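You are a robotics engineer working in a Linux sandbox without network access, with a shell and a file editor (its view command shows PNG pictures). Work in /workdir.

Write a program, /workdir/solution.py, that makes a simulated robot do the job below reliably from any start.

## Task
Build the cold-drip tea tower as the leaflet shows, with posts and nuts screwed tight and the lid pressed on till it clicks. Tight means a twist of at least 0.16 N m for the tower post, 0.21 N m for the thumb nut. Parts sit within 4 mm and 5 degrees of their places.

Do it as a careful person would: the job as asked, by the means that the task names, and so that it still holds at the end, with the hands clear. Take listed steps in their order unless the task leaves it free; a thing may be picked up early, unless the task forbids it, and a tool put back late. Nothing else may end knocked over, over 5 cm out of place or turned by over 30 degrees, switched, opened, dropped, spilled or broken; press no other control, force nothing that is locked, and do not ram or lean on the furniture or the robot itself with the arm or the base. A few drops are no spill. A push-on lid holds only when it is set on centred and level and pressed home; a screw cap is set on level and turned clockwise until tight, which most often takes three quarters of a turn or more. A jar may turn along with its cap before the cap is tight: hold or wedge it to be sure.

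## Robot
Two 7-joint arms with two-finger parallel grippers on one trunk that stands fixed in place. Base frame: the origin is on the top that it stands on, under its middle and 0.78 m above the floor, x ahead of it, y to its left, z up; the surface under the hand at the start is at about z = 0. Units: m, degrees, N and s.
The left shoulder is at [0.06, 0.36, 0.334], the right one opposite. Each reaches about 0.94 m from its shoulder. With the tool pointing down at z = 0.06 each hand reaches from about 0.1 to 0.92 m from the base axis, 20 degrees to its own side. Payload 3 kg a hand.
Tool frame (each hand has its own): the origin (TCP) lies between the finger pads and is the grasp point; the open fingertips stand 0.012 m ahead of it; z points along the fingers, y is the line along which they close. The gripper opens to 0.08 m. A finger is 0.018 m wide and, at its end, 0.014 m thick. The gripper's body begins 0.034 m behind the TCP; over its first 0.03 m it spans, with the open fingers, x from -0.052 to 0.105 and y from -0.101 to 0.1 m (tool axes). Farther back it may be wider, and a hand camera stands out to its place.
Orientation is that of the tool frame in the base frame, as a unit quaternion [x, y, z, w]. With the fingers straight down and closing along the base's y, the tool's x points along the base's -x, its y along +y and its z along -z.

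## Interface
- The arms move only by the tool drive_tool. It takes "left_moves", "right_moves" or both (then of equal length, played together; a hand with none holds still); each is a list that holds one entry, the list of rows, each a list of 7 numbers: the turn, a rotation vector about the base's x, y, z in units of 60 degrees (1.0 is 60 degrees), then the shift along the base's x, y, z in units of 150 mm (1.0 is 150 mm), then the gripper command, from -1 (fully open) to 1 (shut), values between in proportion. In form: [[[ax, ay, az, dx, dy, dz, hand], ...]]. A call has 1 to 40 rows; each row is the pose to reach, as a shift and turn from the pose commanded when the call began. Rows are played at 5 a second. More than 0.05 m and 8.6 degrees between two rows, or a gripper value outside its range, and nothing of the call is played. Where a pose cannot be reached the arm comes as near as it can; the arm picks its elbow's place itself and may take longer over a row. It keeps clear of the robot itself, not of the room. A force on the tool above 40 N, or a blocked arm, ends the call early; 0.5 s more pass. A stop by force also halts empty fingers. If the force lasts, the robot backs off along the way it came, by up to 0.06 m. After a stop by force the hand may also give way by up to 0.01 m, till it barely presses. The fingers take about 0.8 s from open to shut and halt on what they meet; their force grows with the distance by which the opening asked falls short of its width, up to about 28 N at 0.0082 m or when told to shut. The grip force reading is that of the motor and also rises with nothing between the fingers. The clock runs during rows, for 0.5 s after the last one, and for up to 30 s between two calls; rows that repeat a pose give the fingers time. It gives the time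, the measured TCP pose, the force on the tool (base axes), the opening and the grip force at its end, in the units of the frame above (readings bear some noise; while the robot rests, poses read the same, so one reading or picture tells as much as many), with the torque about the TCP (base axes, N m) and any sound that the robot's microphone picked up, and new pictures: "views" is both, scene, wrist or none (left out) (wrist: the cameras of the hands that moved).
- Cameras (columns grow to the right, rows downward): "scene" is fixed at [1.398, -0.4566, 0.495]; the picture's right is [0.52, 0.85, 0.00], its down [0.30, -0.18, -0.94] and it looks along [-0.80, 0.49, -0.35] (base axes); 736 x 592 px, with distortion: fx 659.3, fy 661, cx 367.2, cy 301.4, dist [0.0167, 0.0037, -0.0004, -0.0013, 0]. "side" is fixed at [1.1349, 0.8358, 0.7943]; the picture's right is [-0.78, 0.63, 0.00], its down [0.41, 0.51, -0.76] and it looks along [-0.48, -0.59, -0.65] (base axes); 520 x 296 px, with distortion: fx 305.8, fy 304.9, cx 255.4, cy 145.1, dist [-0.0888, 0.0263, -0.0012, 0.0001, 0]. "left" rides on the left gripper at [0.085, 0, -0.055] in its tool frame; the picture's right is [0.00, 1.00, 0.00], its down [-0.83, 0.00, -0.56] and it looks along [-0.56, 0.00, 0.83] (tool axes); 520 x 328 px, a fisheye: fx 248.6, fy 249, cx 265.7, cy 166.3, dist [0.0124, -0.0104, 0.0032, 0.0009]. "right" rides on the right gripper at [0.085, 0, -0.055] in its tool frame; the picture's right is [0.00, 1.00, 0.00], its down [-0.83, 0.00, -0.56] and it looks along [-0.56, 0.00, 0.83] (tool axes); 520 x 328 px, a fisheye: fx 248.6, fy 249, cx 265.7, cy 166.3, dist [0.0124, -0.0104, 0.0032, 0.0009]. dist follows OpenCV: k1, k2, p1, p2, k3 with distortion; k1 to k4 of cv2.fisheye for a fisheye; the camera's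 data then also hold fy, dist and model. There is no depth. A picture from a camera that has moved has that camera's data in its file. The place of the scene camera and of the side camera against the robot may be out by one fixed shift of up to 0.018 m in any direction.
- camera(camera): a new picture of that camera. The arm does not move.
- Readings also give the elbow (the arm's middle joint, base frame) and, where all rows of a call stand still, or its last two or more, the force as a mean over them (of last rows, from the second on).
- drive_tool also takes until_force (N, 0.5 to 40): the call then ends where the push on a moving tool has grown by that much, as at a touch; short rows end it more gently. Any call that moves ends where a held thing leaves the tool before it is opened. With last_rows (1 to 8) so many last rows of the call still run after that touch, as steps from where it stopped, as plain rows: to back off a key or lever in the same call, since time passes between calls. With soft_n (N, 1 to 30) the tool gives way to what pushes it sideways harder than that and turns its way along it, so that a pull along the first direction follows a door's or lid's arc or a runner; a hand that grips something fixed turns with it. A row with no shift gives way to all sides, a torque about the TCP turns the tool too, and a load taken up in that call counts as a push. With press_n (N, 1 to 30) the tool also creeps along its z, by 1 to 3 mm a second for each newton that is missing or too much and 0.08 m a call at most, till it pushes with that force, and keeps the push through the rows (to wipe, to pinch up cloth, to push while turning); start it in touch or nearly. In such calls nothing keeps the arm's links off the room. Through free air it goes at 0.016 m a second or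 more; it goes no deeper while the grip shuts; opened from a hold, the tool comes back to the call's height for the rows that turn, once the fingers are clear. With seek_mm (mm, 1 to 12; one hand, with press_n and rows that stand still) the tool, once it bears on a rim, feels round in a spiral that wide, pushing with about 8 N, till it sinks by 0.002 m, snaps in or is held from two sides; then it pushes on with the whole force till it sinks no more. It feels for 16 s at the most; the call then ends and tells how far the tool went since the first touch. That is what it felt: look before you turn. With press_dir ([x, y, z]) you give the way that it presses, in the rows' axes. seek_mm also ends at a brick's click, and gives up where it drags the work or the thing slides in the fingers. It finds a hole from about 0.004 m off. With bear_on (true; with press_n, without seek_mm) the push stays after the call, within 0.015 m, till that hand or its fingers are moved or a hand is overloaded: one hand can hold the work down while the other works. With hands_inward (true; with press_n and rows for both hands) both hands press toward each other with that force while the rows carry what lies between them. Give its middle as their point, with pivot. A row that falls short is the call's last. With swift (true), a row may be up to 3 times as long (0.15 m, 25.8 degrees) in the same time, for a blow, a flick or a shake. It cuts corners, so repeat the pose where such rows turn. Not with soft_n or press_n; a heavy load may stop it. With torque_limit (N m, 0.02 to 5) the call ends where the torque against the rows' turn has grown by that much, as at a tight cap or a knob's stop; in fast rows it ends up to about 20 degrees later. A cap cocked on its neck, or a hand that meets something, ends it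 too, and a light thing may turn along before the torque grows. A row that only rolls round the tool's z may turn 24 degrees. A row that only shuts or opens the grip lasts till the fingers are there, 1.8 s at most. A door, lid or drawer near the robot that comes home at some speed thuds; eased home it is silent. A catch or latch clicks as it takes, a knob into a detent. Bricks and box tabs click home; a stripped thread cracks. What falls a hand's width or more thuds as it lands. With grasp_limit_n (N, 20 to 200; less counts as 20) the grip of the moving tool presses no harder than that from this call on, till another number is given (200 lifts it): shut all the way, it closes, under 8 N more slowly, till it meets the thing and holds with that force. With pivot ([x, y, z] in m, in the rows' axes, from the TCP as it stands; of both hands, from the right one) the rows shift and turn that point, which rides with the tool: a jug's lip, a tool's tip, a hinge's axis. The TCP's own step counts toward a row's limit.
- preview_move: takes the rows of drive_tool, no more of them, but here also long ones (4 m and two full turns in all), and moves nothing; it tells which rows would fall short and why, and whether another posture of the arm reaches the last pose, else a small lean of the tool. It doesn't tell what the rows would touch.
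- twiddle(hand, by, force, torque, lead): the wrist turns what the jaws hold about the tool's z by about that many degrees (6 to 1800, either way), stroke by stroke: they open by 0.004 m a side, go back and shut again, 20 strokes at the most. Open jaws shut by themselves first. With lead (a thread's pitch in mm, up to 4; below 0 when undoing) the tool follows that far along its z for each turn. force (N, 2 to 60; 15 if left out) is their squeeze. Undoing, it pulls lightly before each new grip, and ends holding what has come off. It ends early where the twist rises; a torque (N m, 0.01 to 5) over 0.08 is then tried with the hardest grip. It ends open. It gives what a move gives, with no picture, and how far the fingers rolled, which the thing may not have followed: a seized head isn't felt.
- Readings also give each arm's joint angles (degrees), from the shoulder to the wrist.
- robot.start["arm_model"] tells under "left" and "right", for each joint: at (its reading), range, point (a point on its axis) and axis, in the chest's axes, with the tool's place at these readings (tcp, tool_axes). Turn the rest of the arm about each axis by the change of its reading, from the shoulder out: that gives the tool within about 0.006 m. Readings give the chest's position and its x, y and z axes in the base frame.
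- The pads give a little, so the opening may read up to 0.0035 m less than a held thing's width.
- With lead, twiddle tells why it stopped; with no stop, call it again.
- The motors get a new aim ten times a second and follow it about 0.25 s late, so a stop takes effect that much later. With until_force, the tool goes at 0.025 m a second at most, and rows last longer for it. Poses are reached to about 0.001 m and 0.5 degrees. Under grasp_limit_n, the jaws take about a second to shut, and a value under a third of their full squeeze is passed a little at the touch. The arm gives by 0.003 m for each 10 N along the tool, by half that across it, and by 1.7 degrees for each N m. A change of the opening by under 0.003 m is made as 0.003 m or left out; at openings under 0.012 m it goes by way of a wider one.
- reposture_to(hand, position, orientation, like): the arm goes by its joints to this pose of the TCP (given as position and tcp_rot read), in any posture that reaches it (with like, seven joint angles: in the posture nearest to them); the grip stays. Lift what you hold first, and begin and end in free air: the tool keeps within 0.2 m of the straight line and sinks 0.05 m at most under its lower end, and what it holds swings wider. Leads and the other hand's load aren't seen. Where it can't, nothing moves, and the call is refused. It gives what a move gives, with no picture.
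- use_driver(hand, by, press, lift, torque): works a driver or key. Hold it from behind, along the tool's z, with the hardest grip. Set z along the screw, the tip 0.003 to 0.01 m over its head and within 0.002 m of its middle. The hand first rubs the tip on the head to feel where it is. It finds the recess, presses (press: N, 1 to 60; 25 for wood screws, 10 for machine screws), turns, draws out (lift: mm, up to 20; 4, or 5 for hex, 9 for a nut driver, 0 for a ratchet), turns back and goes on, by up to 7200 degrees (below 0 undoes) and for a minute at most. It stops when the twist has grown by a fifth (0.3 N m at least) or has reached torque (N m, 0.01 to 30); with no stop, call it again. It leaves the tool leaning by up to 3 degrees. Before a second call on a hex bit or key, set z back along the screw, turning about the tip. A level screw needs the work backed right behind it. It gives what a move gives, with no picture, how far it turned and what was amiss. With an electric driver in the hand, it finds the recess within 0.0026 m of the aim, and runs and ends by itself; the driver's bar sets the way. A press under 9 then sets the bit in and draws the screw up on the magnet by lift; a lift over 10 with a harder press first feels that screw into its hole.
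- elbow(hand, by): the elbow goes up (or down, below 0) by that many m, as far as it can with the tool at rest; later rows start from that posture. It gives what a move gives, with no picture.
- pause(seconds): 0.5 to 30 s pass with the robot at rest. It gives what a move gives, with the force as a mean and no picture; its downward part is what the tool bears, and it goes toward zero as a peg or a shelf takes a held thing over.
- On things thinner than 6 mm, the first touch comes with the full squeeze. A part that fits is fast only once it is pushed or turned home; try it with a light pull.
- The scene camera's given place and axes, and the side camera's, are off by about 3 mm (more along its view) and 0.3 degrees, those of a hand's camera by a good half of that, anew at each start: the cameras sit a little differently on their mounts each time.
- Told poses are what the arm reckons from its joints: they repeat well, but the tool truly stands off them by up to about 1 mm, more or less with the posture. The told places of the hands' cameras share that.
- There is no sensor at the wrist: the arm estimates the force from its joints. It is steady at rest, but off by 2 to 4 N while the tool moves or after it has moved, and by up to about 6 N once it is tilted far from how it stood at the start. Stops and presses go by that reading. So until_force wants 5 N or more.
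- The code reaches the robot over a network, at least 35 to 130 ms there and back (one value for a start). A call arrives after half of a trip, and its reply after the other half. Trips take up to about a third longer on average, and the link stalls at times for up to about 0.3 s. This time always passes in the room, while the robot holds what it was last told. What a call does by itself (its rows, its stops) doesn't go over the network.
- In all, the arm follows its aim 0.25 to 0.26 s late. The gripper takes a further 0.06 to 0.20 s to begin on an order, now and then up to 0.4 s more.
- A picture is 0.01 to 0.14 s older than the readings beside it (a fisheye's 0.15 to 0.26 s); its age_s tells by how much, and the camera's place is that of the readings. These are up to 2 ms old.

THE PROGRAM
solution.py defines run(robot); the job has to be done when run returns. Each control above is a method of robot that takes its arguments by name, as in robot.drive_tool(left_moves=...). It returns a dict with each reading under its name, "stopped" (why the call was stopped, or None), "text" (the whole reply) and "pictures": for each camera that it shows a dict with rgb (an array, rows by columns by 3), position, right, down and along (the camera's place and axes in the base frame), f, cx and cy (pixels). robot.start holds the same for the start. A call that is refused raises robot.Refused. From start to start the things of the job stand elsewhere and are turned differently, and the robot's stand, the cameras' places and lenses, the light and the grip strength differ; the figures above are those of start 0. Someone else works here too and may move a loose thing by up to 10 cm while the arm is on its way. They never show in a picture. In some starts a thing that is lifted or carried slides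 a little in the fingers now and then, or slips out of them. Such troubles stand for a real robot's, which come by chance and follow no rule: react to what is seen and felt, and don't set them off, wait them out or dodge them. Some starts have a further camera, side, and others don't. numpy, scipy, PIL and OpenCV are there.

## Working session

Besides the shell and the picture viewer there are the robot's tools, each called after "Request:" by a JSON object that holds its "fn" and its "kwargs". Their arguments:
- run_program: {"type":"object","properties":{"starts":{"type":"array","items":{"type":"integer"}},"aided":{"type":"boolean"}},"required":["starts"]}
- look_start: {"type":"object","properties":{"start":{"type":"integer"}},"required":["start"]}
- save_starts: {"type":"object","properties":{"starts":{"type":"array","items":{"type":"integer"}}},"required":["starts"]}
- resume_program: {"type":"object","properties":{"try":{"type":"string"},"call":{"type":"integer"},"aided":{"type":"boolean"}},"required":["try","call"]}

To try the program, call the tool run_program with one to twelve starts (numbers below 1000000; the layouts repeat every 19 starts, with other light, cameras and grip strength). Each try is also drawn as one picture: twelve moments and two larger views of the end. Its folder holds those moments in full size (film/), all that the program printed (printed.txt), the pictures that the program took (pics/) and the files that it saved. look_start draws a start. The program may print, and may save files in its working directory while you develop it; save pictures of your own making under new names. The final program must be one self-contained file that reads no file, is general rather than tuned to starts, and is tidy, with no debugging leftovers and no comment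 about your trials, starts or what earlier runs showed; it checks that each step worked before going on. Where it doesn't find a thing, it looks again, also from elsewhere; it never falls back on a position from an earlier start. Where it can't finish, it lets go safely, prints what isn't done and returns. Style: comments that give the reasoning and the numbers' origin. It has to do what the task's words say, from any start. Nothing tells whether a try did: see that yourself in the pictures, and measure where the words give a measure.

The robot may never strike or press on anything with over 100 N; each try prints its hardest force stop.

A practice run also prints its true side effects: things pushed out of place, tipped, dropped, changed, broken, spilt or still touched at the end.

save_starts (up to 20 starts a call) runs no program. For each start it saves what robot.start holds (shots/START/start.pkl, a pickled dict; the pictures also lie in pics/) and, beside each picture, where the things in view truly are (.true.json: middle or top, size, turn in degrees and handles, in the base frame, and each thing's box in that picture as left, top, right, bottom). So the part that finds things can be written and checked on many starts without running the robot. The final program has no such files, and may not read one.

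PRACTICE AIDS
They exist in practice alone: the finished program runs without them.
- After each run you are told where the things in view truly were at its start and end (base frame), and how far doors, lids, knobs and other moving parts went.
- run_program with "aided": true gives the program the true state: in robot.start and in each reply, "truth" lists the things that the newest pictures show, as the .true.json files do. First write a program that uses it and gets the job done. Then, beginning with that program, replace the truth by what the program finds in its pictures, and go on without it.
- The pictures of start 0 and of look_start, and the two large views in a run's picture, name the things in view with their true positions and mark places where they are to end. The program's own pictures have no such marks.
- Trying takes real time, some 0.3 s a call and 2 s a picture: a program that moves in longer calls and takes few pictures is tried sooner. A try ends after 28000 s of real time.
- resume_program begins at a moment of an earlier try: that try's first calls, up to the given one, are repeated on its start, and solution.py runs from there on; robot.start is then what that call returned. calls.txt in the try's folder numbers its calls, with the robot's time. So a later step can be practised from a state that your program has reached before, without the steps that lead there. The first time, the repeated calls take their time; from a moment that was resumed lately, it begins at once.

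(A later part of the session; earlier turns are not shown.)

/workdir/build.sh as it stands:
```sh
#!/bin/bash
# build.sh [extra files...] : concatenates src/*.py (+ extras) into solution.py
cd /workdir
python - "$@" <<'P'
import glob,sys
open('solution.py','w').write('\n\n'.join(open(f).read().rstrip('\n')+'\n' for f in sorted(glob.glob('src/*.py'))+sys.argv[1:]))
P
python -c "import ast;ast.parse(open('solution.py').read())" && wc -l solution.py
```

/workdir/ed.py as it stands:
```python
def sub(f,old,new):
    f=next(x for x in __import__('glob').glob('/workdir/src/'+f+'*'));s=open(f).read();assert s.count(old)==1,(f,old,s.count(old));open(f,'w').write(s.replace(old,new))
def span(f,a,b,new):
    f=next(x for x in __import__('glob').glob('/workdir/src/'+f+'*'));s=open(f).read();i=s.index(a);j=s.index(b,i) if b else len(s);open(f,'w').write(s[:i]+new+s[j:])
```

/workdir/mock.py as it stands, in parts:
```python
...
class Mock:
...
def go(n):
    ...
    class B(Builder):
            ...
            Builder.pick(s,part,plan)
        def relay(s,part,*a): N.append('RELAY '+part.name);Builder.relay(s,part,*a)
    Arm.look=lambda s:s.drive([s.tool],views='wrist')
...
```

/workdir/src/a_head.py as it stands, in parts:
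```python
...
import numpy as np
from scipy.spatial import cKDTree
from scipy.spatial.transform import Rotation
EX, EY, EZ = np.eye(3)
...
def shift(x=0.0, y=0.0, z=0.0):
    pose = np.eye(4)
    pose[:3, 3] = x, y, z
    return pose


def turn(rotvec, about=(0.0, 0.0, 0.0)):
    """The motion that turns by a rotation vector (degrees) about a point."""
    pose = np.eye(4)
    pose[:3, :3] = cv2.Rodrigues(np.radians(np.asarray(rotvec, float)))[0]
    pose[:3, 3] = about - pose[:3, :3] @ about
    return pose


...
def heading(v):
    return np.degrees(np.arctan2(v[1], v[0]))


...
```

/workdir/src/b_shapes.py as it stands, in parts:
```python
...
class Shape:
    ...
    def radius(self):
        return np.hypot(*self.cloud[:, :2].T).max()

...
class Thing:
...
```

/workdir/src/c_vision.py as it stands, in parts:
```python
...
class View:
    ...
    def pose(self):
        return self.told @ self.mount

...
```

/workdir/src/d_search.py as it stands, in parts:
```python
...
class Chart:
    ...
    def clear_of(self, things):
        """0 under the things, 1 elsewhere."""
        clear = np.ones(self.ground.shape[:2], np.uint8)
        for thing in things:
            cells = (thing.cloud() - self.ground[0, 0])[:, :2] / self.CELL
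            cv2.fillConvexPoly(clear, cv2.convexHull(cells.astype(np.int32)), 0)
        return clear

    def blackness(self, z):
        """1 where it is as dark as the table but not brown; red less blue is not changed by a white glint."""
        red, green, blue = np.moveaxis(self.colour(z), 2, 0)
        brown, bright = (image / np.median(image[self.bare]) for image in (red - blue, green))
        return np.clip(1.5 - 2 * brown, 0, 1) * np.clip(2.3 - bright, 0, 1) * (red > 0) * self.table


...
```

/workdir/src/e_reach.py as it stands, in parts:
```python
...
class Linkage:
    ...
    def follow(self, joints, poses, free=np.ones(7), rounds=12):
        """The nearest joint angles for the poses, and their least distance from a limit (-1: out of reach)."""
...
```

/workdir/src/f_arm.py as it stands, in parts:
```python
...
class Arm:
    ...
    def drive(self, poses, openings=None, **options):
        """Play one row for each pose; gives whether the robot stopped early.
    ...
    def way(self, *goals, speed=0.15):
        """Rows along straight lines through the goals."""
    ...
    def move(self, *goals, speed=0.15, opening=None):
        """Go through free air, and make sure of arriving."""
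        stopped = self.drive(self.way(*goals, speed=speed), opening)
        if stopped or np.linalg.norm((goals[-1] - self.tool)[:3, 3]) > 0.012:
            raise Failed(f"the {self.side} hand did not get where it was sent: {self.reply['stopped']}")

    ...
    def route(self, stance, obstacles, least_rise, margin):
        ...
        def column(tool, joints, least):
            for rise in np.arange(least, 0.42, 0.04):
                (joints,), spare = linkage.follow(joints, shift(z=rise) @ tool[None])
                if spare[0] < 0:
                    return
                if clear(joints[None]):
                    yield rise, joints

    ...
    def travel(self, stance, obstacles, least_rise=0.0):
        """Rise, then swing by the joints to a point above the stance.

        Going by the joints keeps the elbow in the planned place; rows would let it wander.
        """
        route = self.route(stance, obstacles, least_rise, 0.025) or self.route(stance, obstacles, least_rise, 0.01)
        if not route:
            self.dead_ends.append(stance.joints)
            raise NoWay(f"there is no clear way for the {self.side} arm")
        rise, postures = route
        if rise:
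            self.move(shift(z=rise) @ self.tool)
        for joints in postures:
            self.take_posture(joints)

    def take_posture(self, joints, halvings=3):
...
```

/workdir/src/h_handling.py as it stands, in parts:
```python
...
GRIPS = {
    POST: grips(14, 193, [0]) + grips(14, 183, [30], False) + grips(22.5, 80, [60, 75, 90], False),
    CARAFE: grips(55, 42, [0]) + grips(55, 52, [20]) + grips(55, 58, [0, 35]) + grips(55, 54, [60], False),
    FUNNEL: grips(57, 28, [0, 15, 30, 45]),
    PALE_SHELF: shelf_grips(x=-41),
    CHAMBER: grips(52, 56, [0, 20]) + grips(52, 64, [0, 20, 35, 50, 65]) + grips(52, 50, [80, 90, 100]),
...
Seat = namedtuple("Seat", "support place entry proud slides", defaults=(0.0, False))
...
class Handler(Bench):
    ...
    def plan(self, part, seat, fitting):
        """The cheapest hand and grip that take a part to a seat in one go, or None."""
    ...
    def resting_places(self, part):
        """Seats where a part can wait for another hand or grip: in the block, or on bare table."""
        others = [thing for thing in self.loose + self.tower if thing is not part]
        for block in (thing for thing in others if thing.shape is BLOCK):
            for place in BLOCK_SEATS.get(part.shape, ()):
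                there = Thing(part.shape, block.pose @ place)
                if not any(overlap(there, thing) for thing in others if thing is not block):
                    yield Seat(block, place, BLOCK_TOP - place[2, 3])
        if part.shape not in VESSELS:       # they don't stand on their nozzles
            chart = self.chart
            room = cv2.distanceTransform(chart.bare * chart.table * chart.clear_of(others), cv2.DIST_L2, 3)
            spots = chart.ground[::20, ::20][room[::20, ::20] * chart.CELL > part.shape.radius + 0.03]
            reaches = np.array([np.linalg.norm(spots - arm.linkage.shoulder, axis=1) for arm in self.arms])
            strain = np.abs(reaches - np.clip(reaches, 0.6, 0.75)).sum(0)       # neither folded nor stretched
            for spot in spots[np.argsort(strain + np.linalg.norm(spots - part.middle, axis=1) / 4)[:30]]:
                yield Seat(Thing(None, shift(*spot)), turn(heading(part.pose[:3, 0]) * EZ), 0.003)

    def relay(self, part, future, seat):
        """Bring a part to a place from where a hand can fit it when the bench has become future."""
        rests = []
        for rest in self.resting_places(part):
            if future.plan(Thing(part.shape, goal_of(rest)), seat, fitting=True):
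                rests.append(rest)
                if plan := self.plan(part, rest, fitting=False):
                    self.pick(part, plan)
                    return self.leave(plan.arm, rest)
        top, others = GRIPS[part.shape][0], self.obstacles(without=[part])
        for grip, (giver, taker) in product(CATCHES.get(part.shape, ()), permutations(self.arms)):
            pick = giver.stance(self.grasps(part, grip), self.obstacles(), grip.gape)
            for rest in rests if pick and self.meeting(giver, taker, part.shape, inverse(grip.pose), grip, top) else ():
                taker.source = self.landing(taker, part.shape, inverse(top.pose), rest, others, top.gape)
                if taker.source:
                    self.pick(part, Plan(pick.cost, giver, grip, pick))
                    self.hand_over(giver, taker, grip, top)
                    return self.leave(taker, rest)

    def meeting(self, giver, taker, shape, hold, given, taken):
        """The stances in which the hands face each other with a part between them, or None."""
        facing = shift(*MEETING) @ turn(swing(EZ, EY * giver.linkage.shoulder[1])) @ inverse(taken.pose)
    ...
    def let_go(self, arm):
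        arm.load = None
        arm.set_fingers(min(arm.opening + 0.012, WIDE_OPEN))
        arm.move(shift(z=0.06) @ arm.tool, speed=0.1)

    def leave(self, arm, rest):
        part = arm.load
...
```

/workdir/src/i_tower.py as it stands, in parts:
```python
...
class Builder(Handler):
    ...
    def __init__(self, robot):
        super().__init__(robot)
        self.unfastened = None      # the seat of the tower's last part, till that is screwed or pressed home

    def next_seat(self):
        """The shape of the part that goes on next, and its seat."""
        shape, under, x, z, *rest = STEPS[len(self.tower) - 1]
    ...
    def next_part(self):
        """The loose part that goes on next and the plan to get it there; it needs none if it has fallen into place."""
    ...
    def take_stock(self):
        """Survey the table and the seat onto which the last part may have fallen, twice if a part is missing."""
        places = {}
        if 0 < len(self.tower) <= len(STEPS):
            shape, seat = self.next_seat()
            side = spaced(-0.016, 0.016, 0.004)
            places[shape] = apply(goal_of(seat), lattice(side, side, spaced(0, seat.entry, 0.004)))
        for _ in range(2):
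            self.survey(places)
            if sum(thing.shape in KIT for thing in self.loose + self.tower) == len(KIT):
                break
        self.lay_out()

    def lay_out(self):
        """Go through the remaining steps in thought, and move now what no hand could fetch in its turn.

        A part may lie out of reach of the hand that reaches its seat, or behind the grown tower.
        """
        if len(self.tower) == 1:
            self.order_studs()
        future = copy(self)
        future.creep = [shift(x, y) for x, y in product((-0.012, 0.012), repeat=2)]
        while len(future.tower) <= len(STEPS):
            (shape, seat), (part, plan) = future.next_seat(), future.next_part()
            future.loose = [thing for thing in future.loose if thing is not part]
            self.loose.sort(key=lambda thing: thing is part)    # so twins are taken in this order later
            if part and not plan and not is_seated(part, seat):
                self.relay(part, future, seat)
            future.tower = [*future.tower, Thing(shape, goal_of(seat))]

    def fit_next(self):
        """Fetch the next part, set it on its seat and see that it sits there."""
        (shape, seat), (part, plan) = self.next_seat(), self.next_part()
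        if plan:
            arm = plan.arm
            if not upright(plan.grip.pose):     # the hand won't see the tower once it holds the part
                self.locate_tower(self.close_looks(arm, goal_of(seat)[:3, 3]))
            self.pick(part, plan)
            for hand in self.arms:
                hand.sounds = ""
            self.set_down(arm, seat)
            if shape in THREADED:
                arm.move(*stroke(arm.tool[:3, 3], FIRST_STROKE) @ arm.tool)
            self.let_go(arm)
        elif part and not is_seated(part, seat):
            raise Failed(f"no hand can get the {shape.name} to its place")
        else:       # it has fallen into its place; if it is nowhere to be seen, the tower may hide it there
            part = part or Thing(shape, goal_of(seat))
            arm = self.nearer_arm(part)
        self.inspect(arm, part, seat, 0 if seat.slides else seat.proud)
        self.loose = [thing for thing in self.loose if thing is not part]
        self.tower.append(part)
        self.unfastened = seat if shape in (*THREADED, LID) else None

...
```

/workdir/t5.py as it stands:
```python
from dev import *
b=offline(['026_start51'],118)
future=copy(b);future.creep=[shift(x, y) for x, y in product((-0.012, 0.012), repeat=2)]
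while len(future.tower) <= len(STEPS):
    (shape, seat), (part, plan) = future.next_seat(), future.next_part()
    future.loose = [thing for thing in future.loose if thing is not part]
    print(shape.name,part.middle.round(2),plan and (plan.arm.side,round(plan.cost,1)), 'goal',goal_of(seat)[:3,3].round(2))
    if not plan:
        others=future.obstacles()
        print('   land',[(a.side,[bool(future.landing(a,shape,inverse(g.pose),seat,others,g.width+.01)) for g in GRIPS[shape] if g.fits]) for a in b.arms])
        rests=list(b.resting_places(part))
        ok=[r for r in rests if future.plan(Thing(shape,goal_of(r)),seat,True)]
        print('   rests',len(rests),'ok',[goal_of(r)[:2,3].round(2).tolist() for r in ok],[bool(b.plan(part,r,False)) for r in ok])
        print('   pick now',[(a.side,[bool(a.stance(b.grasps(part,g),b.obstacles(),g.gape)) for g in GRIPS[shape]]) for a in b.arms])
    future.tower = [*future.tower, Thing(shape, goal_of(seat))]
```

```bash
cd /workdir && sed -n 1,30p src/a_head.py && cat > e1.py <<'E'
from ed import *
span('h_','''            chart = self.chart
            room = cv2''','''    def relay(''','''            spots = self.chart.free_spots(others, part.shape.radius + 0.03)
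            reaches = np.array([np.linalg.norm(spots - arm.linkage.shoulder, axis=1) for arm in self.arms])
            strains = np.abs(reaches - np.clip(reaches, 0.55, 0.72))        # neither folded nor stretched
            costs = np.vstack([strains, strains.sum(0)]) + np.linalg.norm(spots - part.middle, axis=1) / 4
            for k in dict.fromkeys(np.argsort(costs)[:, :24].flat):     # the best for either arm, then for both
                yield Seat(Thing(None, shift(*spots[k])), turn(heading(part.pose[:3, 0]) * EZ), 0.003)

''')
sub('d_','''    def blackness(self, z):''','''    def free_spots(self, things, radius):
        """The roomiest spot of each 4 cm square, if the table is bare and clear of the things within the radius."""
        room = cv2.distanceTransform(self.bare * self.table * self.clear_of(things), cv2.DIST_L2, 3) * self.CELL
        squares = (self.ground[..., :2] // 0.04).astype(int) @ (100, 1)
        cells = tuple(np.transpose(maximum_position(room, squares, np.unique(squares))))
        return self.ground[cells][room[cells] > radius]

    def blackness(self, z):''')
sub('a_','from scipy.spatial import','from scipy.ndimage import maximum_position\nfrom scipy.spatial import')
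sub('f_','''                (joints,), spare = linkage.follow(joints, shift(z=rise) @ tool[None])
                if spare[0] < 0:
                    return
''','''                if rise:
                    (joints,), spare = linkage.follow(joints, shift(z=rise) @ tool[None])
                    if spare[0] < 0:
                        return
''')
sub('h_','''        arm.move(shift(z=0.06) @ arm.tool, speed=0.1)

    def leave''','''        arm.drive(arm.way(shift(z=0.06) @ arm.tool, speed=0.1))

    def leave''')
E
python3 e1.py; cat devhook.py | head -80; cat mock.py
```

```text
"""Build the cold-drip tea tower in the order of its leaflet.

Every part has a small solid model. The hand cameras find the parts by fitting
the models' edges to their pictures; the same models keep hand and arm clear
of everything when a grasp is chosen. Each part is looked at again just before
it is gripped, measured in the fingers together with the tower, set down by
touch, and checked in its place before the next one is fetched.

Lengths are in m, angles in degrees, forces in N; poses are 4 x 4 matrices.
"""
from collections import namedtuple
from contextlib import suppress
from copy import copy
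from dataclasses import dataclass, field
from functools import cached_property
from itertools import pairwise, permutations, product

import cv2
import numpy as np
from scipy.spatial import cKDTree
from scipy.spatial.transform import Rotation

EX, EY, EZ = np.eye(3)


class Failed(Exception):
    """A step did not work; the message says which and why."""


class NoWay(Failed):
# ==== DEV HOOK
import sys,pickle,time,traceback
LOG=[];TRUTH={};TAG=['']
np.set_printoptions(precision=4,suppress=True,linewidth=200)
cv2.setNumThreads(1)
_look=Arm.look
def _devlook(self):
    v=_look(self);p=dict(self.reply['pictures'][self.side]);p['rgb']=cv2.imencode('.png',p['rgb'])[1]
    f=sys._getframe(1);tag=[]
    while f and len(tag)<5: tag.append(f.f_code.co_name);f=f.f_back
    b=BENCH[0];v.truth=self.reply.get('truth',[]);v.n=len(LOG)
    LOG.append(0)
    with open('log.pkl','ab') as o: pickle.dump(dict(pic=p,side=self.side,tool=self.tool,opening=self.opening,mount=self.mount.copy(),truth=v.truth,tag=tag+TAG,
        things=[(t.name,t.pose.copy(),'load' if t is self.load else 'tower' if t in b.tower else 'loose') for t in b.loose+b.tower]),o)
    return v
Arm.look=_devlook
BENCH=[];_init=Bench.__init__
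def _devinit(self,robot): _init(self,robot);BENCH.append(self)
Bench.__init__=_devinit
class Spy:
    def __init__(s,r): s.r=r;s.start=r.start;s.Refused=r.Refused;s.n=0
    def __getattr__(s,k):
        def f(**kw):
            s.n+=1;r=getattr(s.r,k)(**kw);h=kw.get('hand') or ('left' if 'left_moves' in kw else 'right')
            fr=sys._getframe(1);tag=[]
            while fr and len(tag)<4:
                if fr.f_code.co_name not in('drive','_devlook'): tag.append(fr.f_code.co_name)
                fr=fr.f_back
            ex={a:b for a,b in r.items() if not a.startswith(('left_','right_','chest')) and a not in('text','pictures','truth','clock') and 'joints allow' not in a and b is not None}
            print(f"#{s.n} t{r['clock']:.0f} {'<'.join(tag)} {h[0]} {r[h+'_position']} F{r[h+'_force']} T{r[h+'_torque']} w{r[h+'_grip_width']} g{r[h+'_grip_force']} q{np.round(r[h+'_joint angles']).astype(int).tolist()} {ex or ''}",file=CALLS,flush=True)
            return r
        return f
_run=globals().get('run')
def run(robot):
    global CALLS,SPY
    CALLS=open('spy.txt','w');out=sys.stdout;sys.stdout=open('log.txt','w',buffering=1);t=time.time();SPY=Spy(robot)
    try: (globals().get('probe') or _run)(SPY)
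    except Exception: traceback.print_exc(file=sys.stdout);pass
    finally: sys.stdout=out
    print('real %.0f s'%(time.time()-t),open('log.txt').read()[-200:])
def restore(robot,runs,call):
    """Builder as it stood at the last look up to `call` of the last of runs (first of runs holds the survey)."""
    import json
    n=int(runs[0].split('start')[1].split('_')[0]);s0=pickle.load(open(f'/workdir/shots/{n%19}/start.pkl','rb'))
    robot.start={**s0,**{k:v for k,v in robot.start.items()}};robot.n=call
    b=Builder(robot);views=[];last=None
    ends=[int(open(f'/workdir/runs/{d}/spy.txt').read().split()[0][1:])-1 for d in runs[1:]]+[call]
    for d,end in zip(runs,ends):
        looks=[int(l.split()[0][1:]) for l in open(f'/workdir/runs/{d}/spy.txt') if l.split()[2].startswith('look')]
        with open(f'/workdir/runs/{d}/log.pkl','rb') as f:
            for c in looks:
                if c>end: break
                e=last=pickle.load(f);arm=b.arms[e['side']=='left'];arm.mount[:]=e['mount']
                if 'overview' in e['tag']: views.append(View(dict(e['pic'],rgb=cv2.imdecode(e['pic']['rgb'],1)),e['tool'],e['opening'],arm.mount))
    SH={s.name:s for s in list(globals().values()) if isinstance(s,Shape)}
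    for name,pose,kind in last['things']:
        t=Thing(SH[name],pose);(b.tower if kind=='tower' else b.loose).append(t)
        if kind=='load': arm.load,arm.hold,arm.asked=t,inverse(last['tool'])@pose,0;t.pose=arm.tool@arm.hold
    for a in b.arms:
        if not a.load: a.asked=a.opening
    b.chart=Chart(views[-14:],*IN_REACH);b.surveys=1;b.calibrated=True
    return b
def _truth_err(t,v):
    c=[x for x in v.truth if x['name']==t.name and 'centre' in x]
    if not c: return ''
    c=min(c,key=lambda x:np.linalg.norm(x['centre']-t.middle));return f" err{((t.middle-c['centre'])*1e3).round(1)} trueT{c['tilt']}"
_locate=Bench.locate
def _devlocate(self,things,views,slack):
    t=things[0];before=t.pose.copy();ok='FAIL'
    try: _locate(self,things,views,slack);ok=''
    finally:
        a=agreement(things,views[-3:],np.outer((0,-.005,.005),t.pose[:3,0]),self.screens(*things))
        print(f"  #{SPY.n} v{views[-1].n} {sys._getframe(1+(t.shape is BASE)).f_code.co_name} {t.name} m{a[0]:.2f}/{max(a[1:]):.2f} d{((t.pose-before)[:3,3]*1e3).round(1)} T{tilt_of(t.pose):.1f}{_truth_err(t,views[-1])} {ok}")
Bench.locate=_devlocate
_mh=Handler.measure_hold
def _devmh(self,arm,view):
    t=arm.load;h=arm.hold.copy();ok='FAIL'
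    try: _mh(self,arm,view);ok=''
    finally:
        d=arm.hold@inverse(h);print(f"  #{SPY.n} v{view.n} hold {t.name} m{t.match:.2f} slip{(d[:3,3]*1e3).round(1)} piv{turn_between(h,arm.hold).round(1)}{_truth_err(t,view)} {ok}")
"""kinematic dry run with true poses: python mock.py [layouts]"""
import sys,dev
from dev import *
from vis0 import truth,shot
class Mock:
    class Refused(Exception): pass
    def __init__(s,n):
        s.start=shot(n);s.st=dict(s.start);ch=frame(s.st['chest position'],s.st['chest axes'])
        s.L={h:Linkage(s.start['arm_model'][h],ch) for h in('left','right')};s.t=0;s.calls=s.pics=0;s.width=.02;s.notes=[]
    def put(s,h,q):
        T=s.L[h].tools(q[None])[0];s.st.update({h+'_position':T[:3,3],h+'_tcp_rot':Rotation.from_matrix(T[:3,:3]).as_quat(),h+'_joint angles':q,'stopped':None});s.calls+=1;return dict(s.st)
    def drive_tool(s,views=None,**kw):
        h='left' if 'left_moves' in kw else 'right';rows=np.array(kw[h+'_moves'][0]);T=tool_of(s.st,h);q=np.array(s.st[h+'_joint angles'])
        d=np.diff(np.vstack([np.zeros(7),rows]),axis=0)
        assert len(rows)<=40 and np.abs(rows[:,6]).max()<=1 and np.linalg.norm(d[:,3:6],axis=1).max()*.15<.05
        R=Rotation.from_rotvec(np.vstack([np.zeros(3),rows[:,:3]*60]),degrees=True);assert np.degrees((R[1:]*R[:-1].inv()).magnitude()).max()<24
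        for r in rows:
            q,m=s.L[h].follow(q,(shift(*r[3:6]*.15)@turn(r[:3]*60,T[:3,3])@T)[None],rounds=5);q=q[0]
            if m[0]<0: s.notes.append('SHORT:'+sys._getframe(3).f_code.co_name)
        w=(1-rows[-1,6])*.04;s.st[h+'_grip_width']=w if w>.005 else s.width+.001*(s.calls%2);s.t+=.5+.2*len(rows);s.pics+=bool(views)
        return s.put(h,q)
    def reposture_to(s,hand,like,**kw): s.t+=2.5;return s.put(hand,np.array(like))
def things_of(n):
    f=f'v/things{n}.pkl'
    if os.path.exists(f): return [Thing(SH[a],p) for a,p in pickle.load(open(f,'rb'))]
    out=[]
    for t in truth(n):
        if 'leaflet' in t['name']: out.append(Thing(LEAFLET,shift(*t['centre'][:2])@turn((t['yaw']-90)*EZ)@shift(.021)@resting(LEAFLET,60,[0])[0]))
        elif t['name']=='teapot lid': out+=[Thing(TEAPOT,shift(*t['centre'][:2])@turn(150*EZ)),Thing(BEAKER,shift(t['centre'][0]-.075,t['centre'][1]-.22))]
        elif t['name'] in SH and SH[t['name']] in KIT+[BASE]:
            out.append(true_thing(t))
            if t['tilt']>30: out[-1].pose[2,3]=0
    a,b=sorted([t for t in out if t.shape is POST],key=lambda t:t.pose[1,3])
    return out+[Thing(BLOCK,shift(*a.pose[:2,3])@turn(heading(b.middle-a.middle)*EZ)@shift(.11))]
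def go(n):
    r=Mock(n);N=r.notes;t0=time.time()
    class B(Builder):
        def survey(s,places):
            if s.surveys: raise RuntimeError('resurvey')
            s.surveys=1;T=things_of(n);s.loose=[t for t in T if t.shape is not BASE];s.tower=[t for t in T if t.shape is BASE]
            s.chart=c=Chart([],*IN_REACH);c.table=(c.ground[...,0]<.8).astype(np.uint8);c.bare=c.table>0
        def locate(s,*a,**k): pass
        measure_hold=locate
        def free_hands(s): raise RuntimeError('setback')
        def pick(s,part,plan):
            r.width=plan.grip.width;p=round(180-tilt_of(plan.grip.pose))
            if p or plan.cost>8: N.append(f"{part.name.split()[-1]}:{plan.arm.side[0]}{p}/{plan.cost:.0f}")
            Builder.pick(s,part,plan)
        def relay(s,part,*a): N.append('RELAY '+part.name);Builder.relay(s,part,*a)
    Arm.look=lambda s:s.drive([s.tool],views='wrist')
    def grip(s,w,sq=0): r.width=w;s.set_fingers(0)
    Arm.grip=grip
    try: B(r).build(())
    except (Failed,RuntimeError) as e:
        import traceback;N.append('FAILED '+str(e)+' '+'>'.join(f.name for f in traceback.extract_tb(e.__traceback__)[2:]))
        tb=e.__traceback__
        while tb.tb_next: tb=tb.tb_next
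        L=tb.tb_frame.f_locals
        if 'least_rise' in L: L['self'].robot=None;pickle.dump(dict(side=L['self'].side,joints=L['self'].joints,tool=L['self'].tool,opening=L['self'].opening,load=L['self'].load and L['self'].load.name,hold=L['self'].hold,stance=tuple(L['stance']),points=L['obstacles'].points,least=L['least_rise']),open(f'v/route{n}.pkl','wb'))
    return f"{n} t{r.t:.0f} calls {r.calls} pics {r.pics} cpu {time.time()-t0:.0f} "+' '.join(dict.fromkeys(N))
if __name__=='__main__':
    from multiprocessing import Pool
    cv2.setNumThreads(1)
    for r in Pool(2).imap(go,[int(a) for a in sys.argv[1:]] or range(19)): print(r,flush=True)
```

```bash
cd /workdir && cat > e1.py <<'E'
from ed import *
sub('h_','''        """Bring a part to a place from where a hand can fit it when the bench has become future."""''','''        """Bring a part to where a hand can fetch it when the bench has become future; gives whether that could be."""''')
sub('h_','''                    return self.leave(plan.arm, rest)
''','''                    self.leave(plan.arm, rest)
                    return True
''')
sub('h_','''                    return self.leave(taker, rest)
''','''                    self.leave(taker, rest)
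                    return True
        return False
''')
sub('i_','''                break
        self.lay_out()
''','''                break
        self.laid_out = False
''')
sub('i_','''behind the grown tower.
        """
''','''behind the grown tower.
        If there is no room for it yet, there may be after the next step.
        """
        self.laid_out = True
''')
sub('i_','''                self.relay(part, future, seat)
''','''                self.laid_out &= self.relay(part, future, seat)
''')
sub('i_','''        (shape, seat), (part, plan) = self.next_seat(), self.next_part()
        if plan:
''','''        if not self.laid_out:
            self.lay_out()
        (shape, seat), (part, plan) = self.next_seat(), self.next_part()
        if plan:
''')
sub('i_','''pressed home

    def next_seat''','''pressed home
        self.laid_out = False       # whether each loose part lies where it can be fetched in its turn

    def next_seat''')
E
python3 e1.py; sed -n 80,140p devhook.py; time python3 t5.py
```

```text
        d=arm.hold@inverse(h);print(f"  #{SPY.n} v{view.n} hold {t.name} m{t.match:.2f} slip{(d[:3,3]*1e3).round(1)} piv{turn_between(h,arm.hold).round(1)}{_truth_err(t,view)} {ok}")
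Handler.measure_hold=_devmh
_sv=Bench.survey
def _devsv(self,*a):
    _sv(self,*a);print(f"#{SPY.n} survey",'; '.join(f"{t.name.split()[-1][:5]} {t.match*100:.0f}"+(f" T{tilt_of(t.pose):.0f}" if tilt_of(t.pose)>1 else '') for t in self.tower[:1]+self.loose))
Bench.survey=_devsv
_pk=Handler.pick
def _devpk(self,part,plan):
    print(f"#{SPY.n} PICK {sys._getframe(1).f_code.co_name} {part.name} {part.middle.round(3)} {plan.arm.side} pitch{180-tilt_of(plan.grip.pose):.0f} h{plan.grip.pose[2,3]*1e3:.0f} cost{plan.cost:.1f}");_pk(self,part,plan)
Handler.pick=_devpk
SETBACKS=4
_ex=Bench.examine
def _devex(self,g):
    s=f"{g.name} {g.middle.round(3)} T{tilt_of(g.pose):.0f} m{g.match:.2f}";ok=_ex(self,g);t=ranked(ok)[0];r=next((x for x in ranked(ok) if abs(tilt_of(x.pose)-tilt_of(t.pose))>30),t)
    v=type('v',(),dict(truth=[x for x in self.nearer_arm(g).reply.get('truth',[]) if 'tilt' in x]))
    print(f"#{SPY.n} EXAMINE {s} -> T{tilt_of(t.pose):.0f} m{t.match:.2f} (T{tilt_of(r.pose):.0f} m{r.match:.2f}){_truth_err(t,v)}");return ok
Bench.examine=_devex
tower post [ 0.64 -0.14  0.11] ('left', np.float64(3.3)) goal [0.65 0.17 0.02]
tower post [0.52 0.02 0.11] ('left', np.float64(2.9)) goal [0.68 0.33 0.02]
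tea carafe [0.44 0.14 0.03] ('left', np.float64(2.2)) goal [0.66 0.25 0.02]
steel funnel [0.52 0.34 0.01] ('left', np.float64(2.2)) goal [0.66 0.25 0.06]
pale shelf [0.7  0.56 0.02] ('left', np.float64(4.0)) goal [0.66 0.25 0.12]
leaf chamber [ 0.61 -0.29  0.04] ('right', np.float64(5.0)) goal [0.66 0.25 0.11]
filter stone [ 0.73 -0.21  0.02] None goal [0.66 0.25 0.13]
   land [('right', [False]), ('left', [True])]
   rests 41 ok [[0.54, -0.23], [0.54, -0.2], [0.54, -0.25], [0.54, -0.15], [0.54, -0.09], [0.54, -0.05], [0.54, -0.04], [0.73, 0.08], [0.73, 0.08], [0.45, 0.39], [0.45, 0.4], [0.8, 0.24], [0.8, 0.22], [0.8, 0.28], [0.81, 0.25], [0.6, 0.68], [0.55, 0.67], [0.81, 0.28], [0.56, 0.68], [0.56, 0.68], [0.59, 0.69]] [True, True, True, True, True, True, True, True, True, False, False, False, False, False, False, False, False, False, False, False, False]
   pick now [('right', [True, True, True, True, True, True, False]), ('left', [False, False, False, False, False, False, False])]
drip spreader [0.52 0.11 0.01] ('left', np.float64(1.8)) goal [0.66 0.25 0.17]
dark shelf [0.59 0.51 0.02] ('left', np.float64(3.3)) goal [0.66 0.25 0.22]
thumb nut [0.78 0.13 0.01] None goal [0.65 0.17 0.23]
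   land [('right', [False]), ('left', [True])]
   rests 42 ok [[0.54, -0.04], [0.54, -0.06], [0.54, -0.09], [0.46, 0.06], [0.54, -0.12], [0.54, -0.2], [0.54, -0.23], [0.54, -0.25], [0.73, -0.04], [0.73, 0.08], [0.51, 0.58], [0.45, 0.39], [0.45, 0.4]] [False, False, True, False, True, True, True, True, True, True, True, True, True]
   pick now [('right', [False, False, False, False, False, False, False, False, False]), ('left', [True, True, True, True, False, True, False, False, False])]
thumb nut [0.64 0.1  0.01] None goal [0.68 0.33 0.23]
   land [('right', [False]), ('left', [True])]
   rests 42 ok [[0.54, -0.04], [0.46, 0.06], [0.54, -0.07], [0.54, -0.09], [0.54, -0.15], [0.54, -0.2], [0.54, -0.23], [0.54, -0.25], [0.73, 0.08], [0.73, 0.08], [0.45, 0.39], [0.51, 0.58], [0.45, 0.4], [0.44, 0.41], [0.6, 0.68], [0.55, 0.68], [0.56, 0.68], [0.56, 0.68], [0.73, -0.04]] [False, False, False, True, True, True, True, True, True, True, True, True, True, True, True, True, True, True, True]
   pick now [('right', [True, True, True, True, False, False, False, False, False]), ('left', [True, True, True, True, False, False, False, False, False])]
water tank [0.64 0.02 0.06] ('left', np.float64(1.1)) goal [0.66 0.25 0.2 ]
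tank lid [ 0.81 -0.21  0.02] None goal [0.66 0.25 0.3 ]
   land [('right', [False]), ('left', [True])]
   rests 48 ok [[0.55, 0.68], [0.56, 0.68], [0.59, 0.69], [0.56, 0.68], [0.6, 0.69], [0.8, 0.55]] [False, False, False, False, False, False]
   pick now [('right', [True, True, True, True, True, True, False]), ('left', [False, False, False, False, False, False, False])]
real	6m2.771s
user	6m1.251s
sys	0m0.485s
```

```bash
cd /workdir && cat > e1.py <<'E'
from ed import *
sub('h_','''            spots = self.chart.free_spots(others, part.shape.radius + 0.03)
''','''            fingers = GRIPS[part.shape][0].gape / 2 + 0.01
            spots = self.chart.free_spots(others, max(part.shape.radius, fingers) + 0.013)
''')
E
python3 e1.py; ./build.sh devhook.py; python3 -c "import solution"
```

```text
2101 solution.py
```

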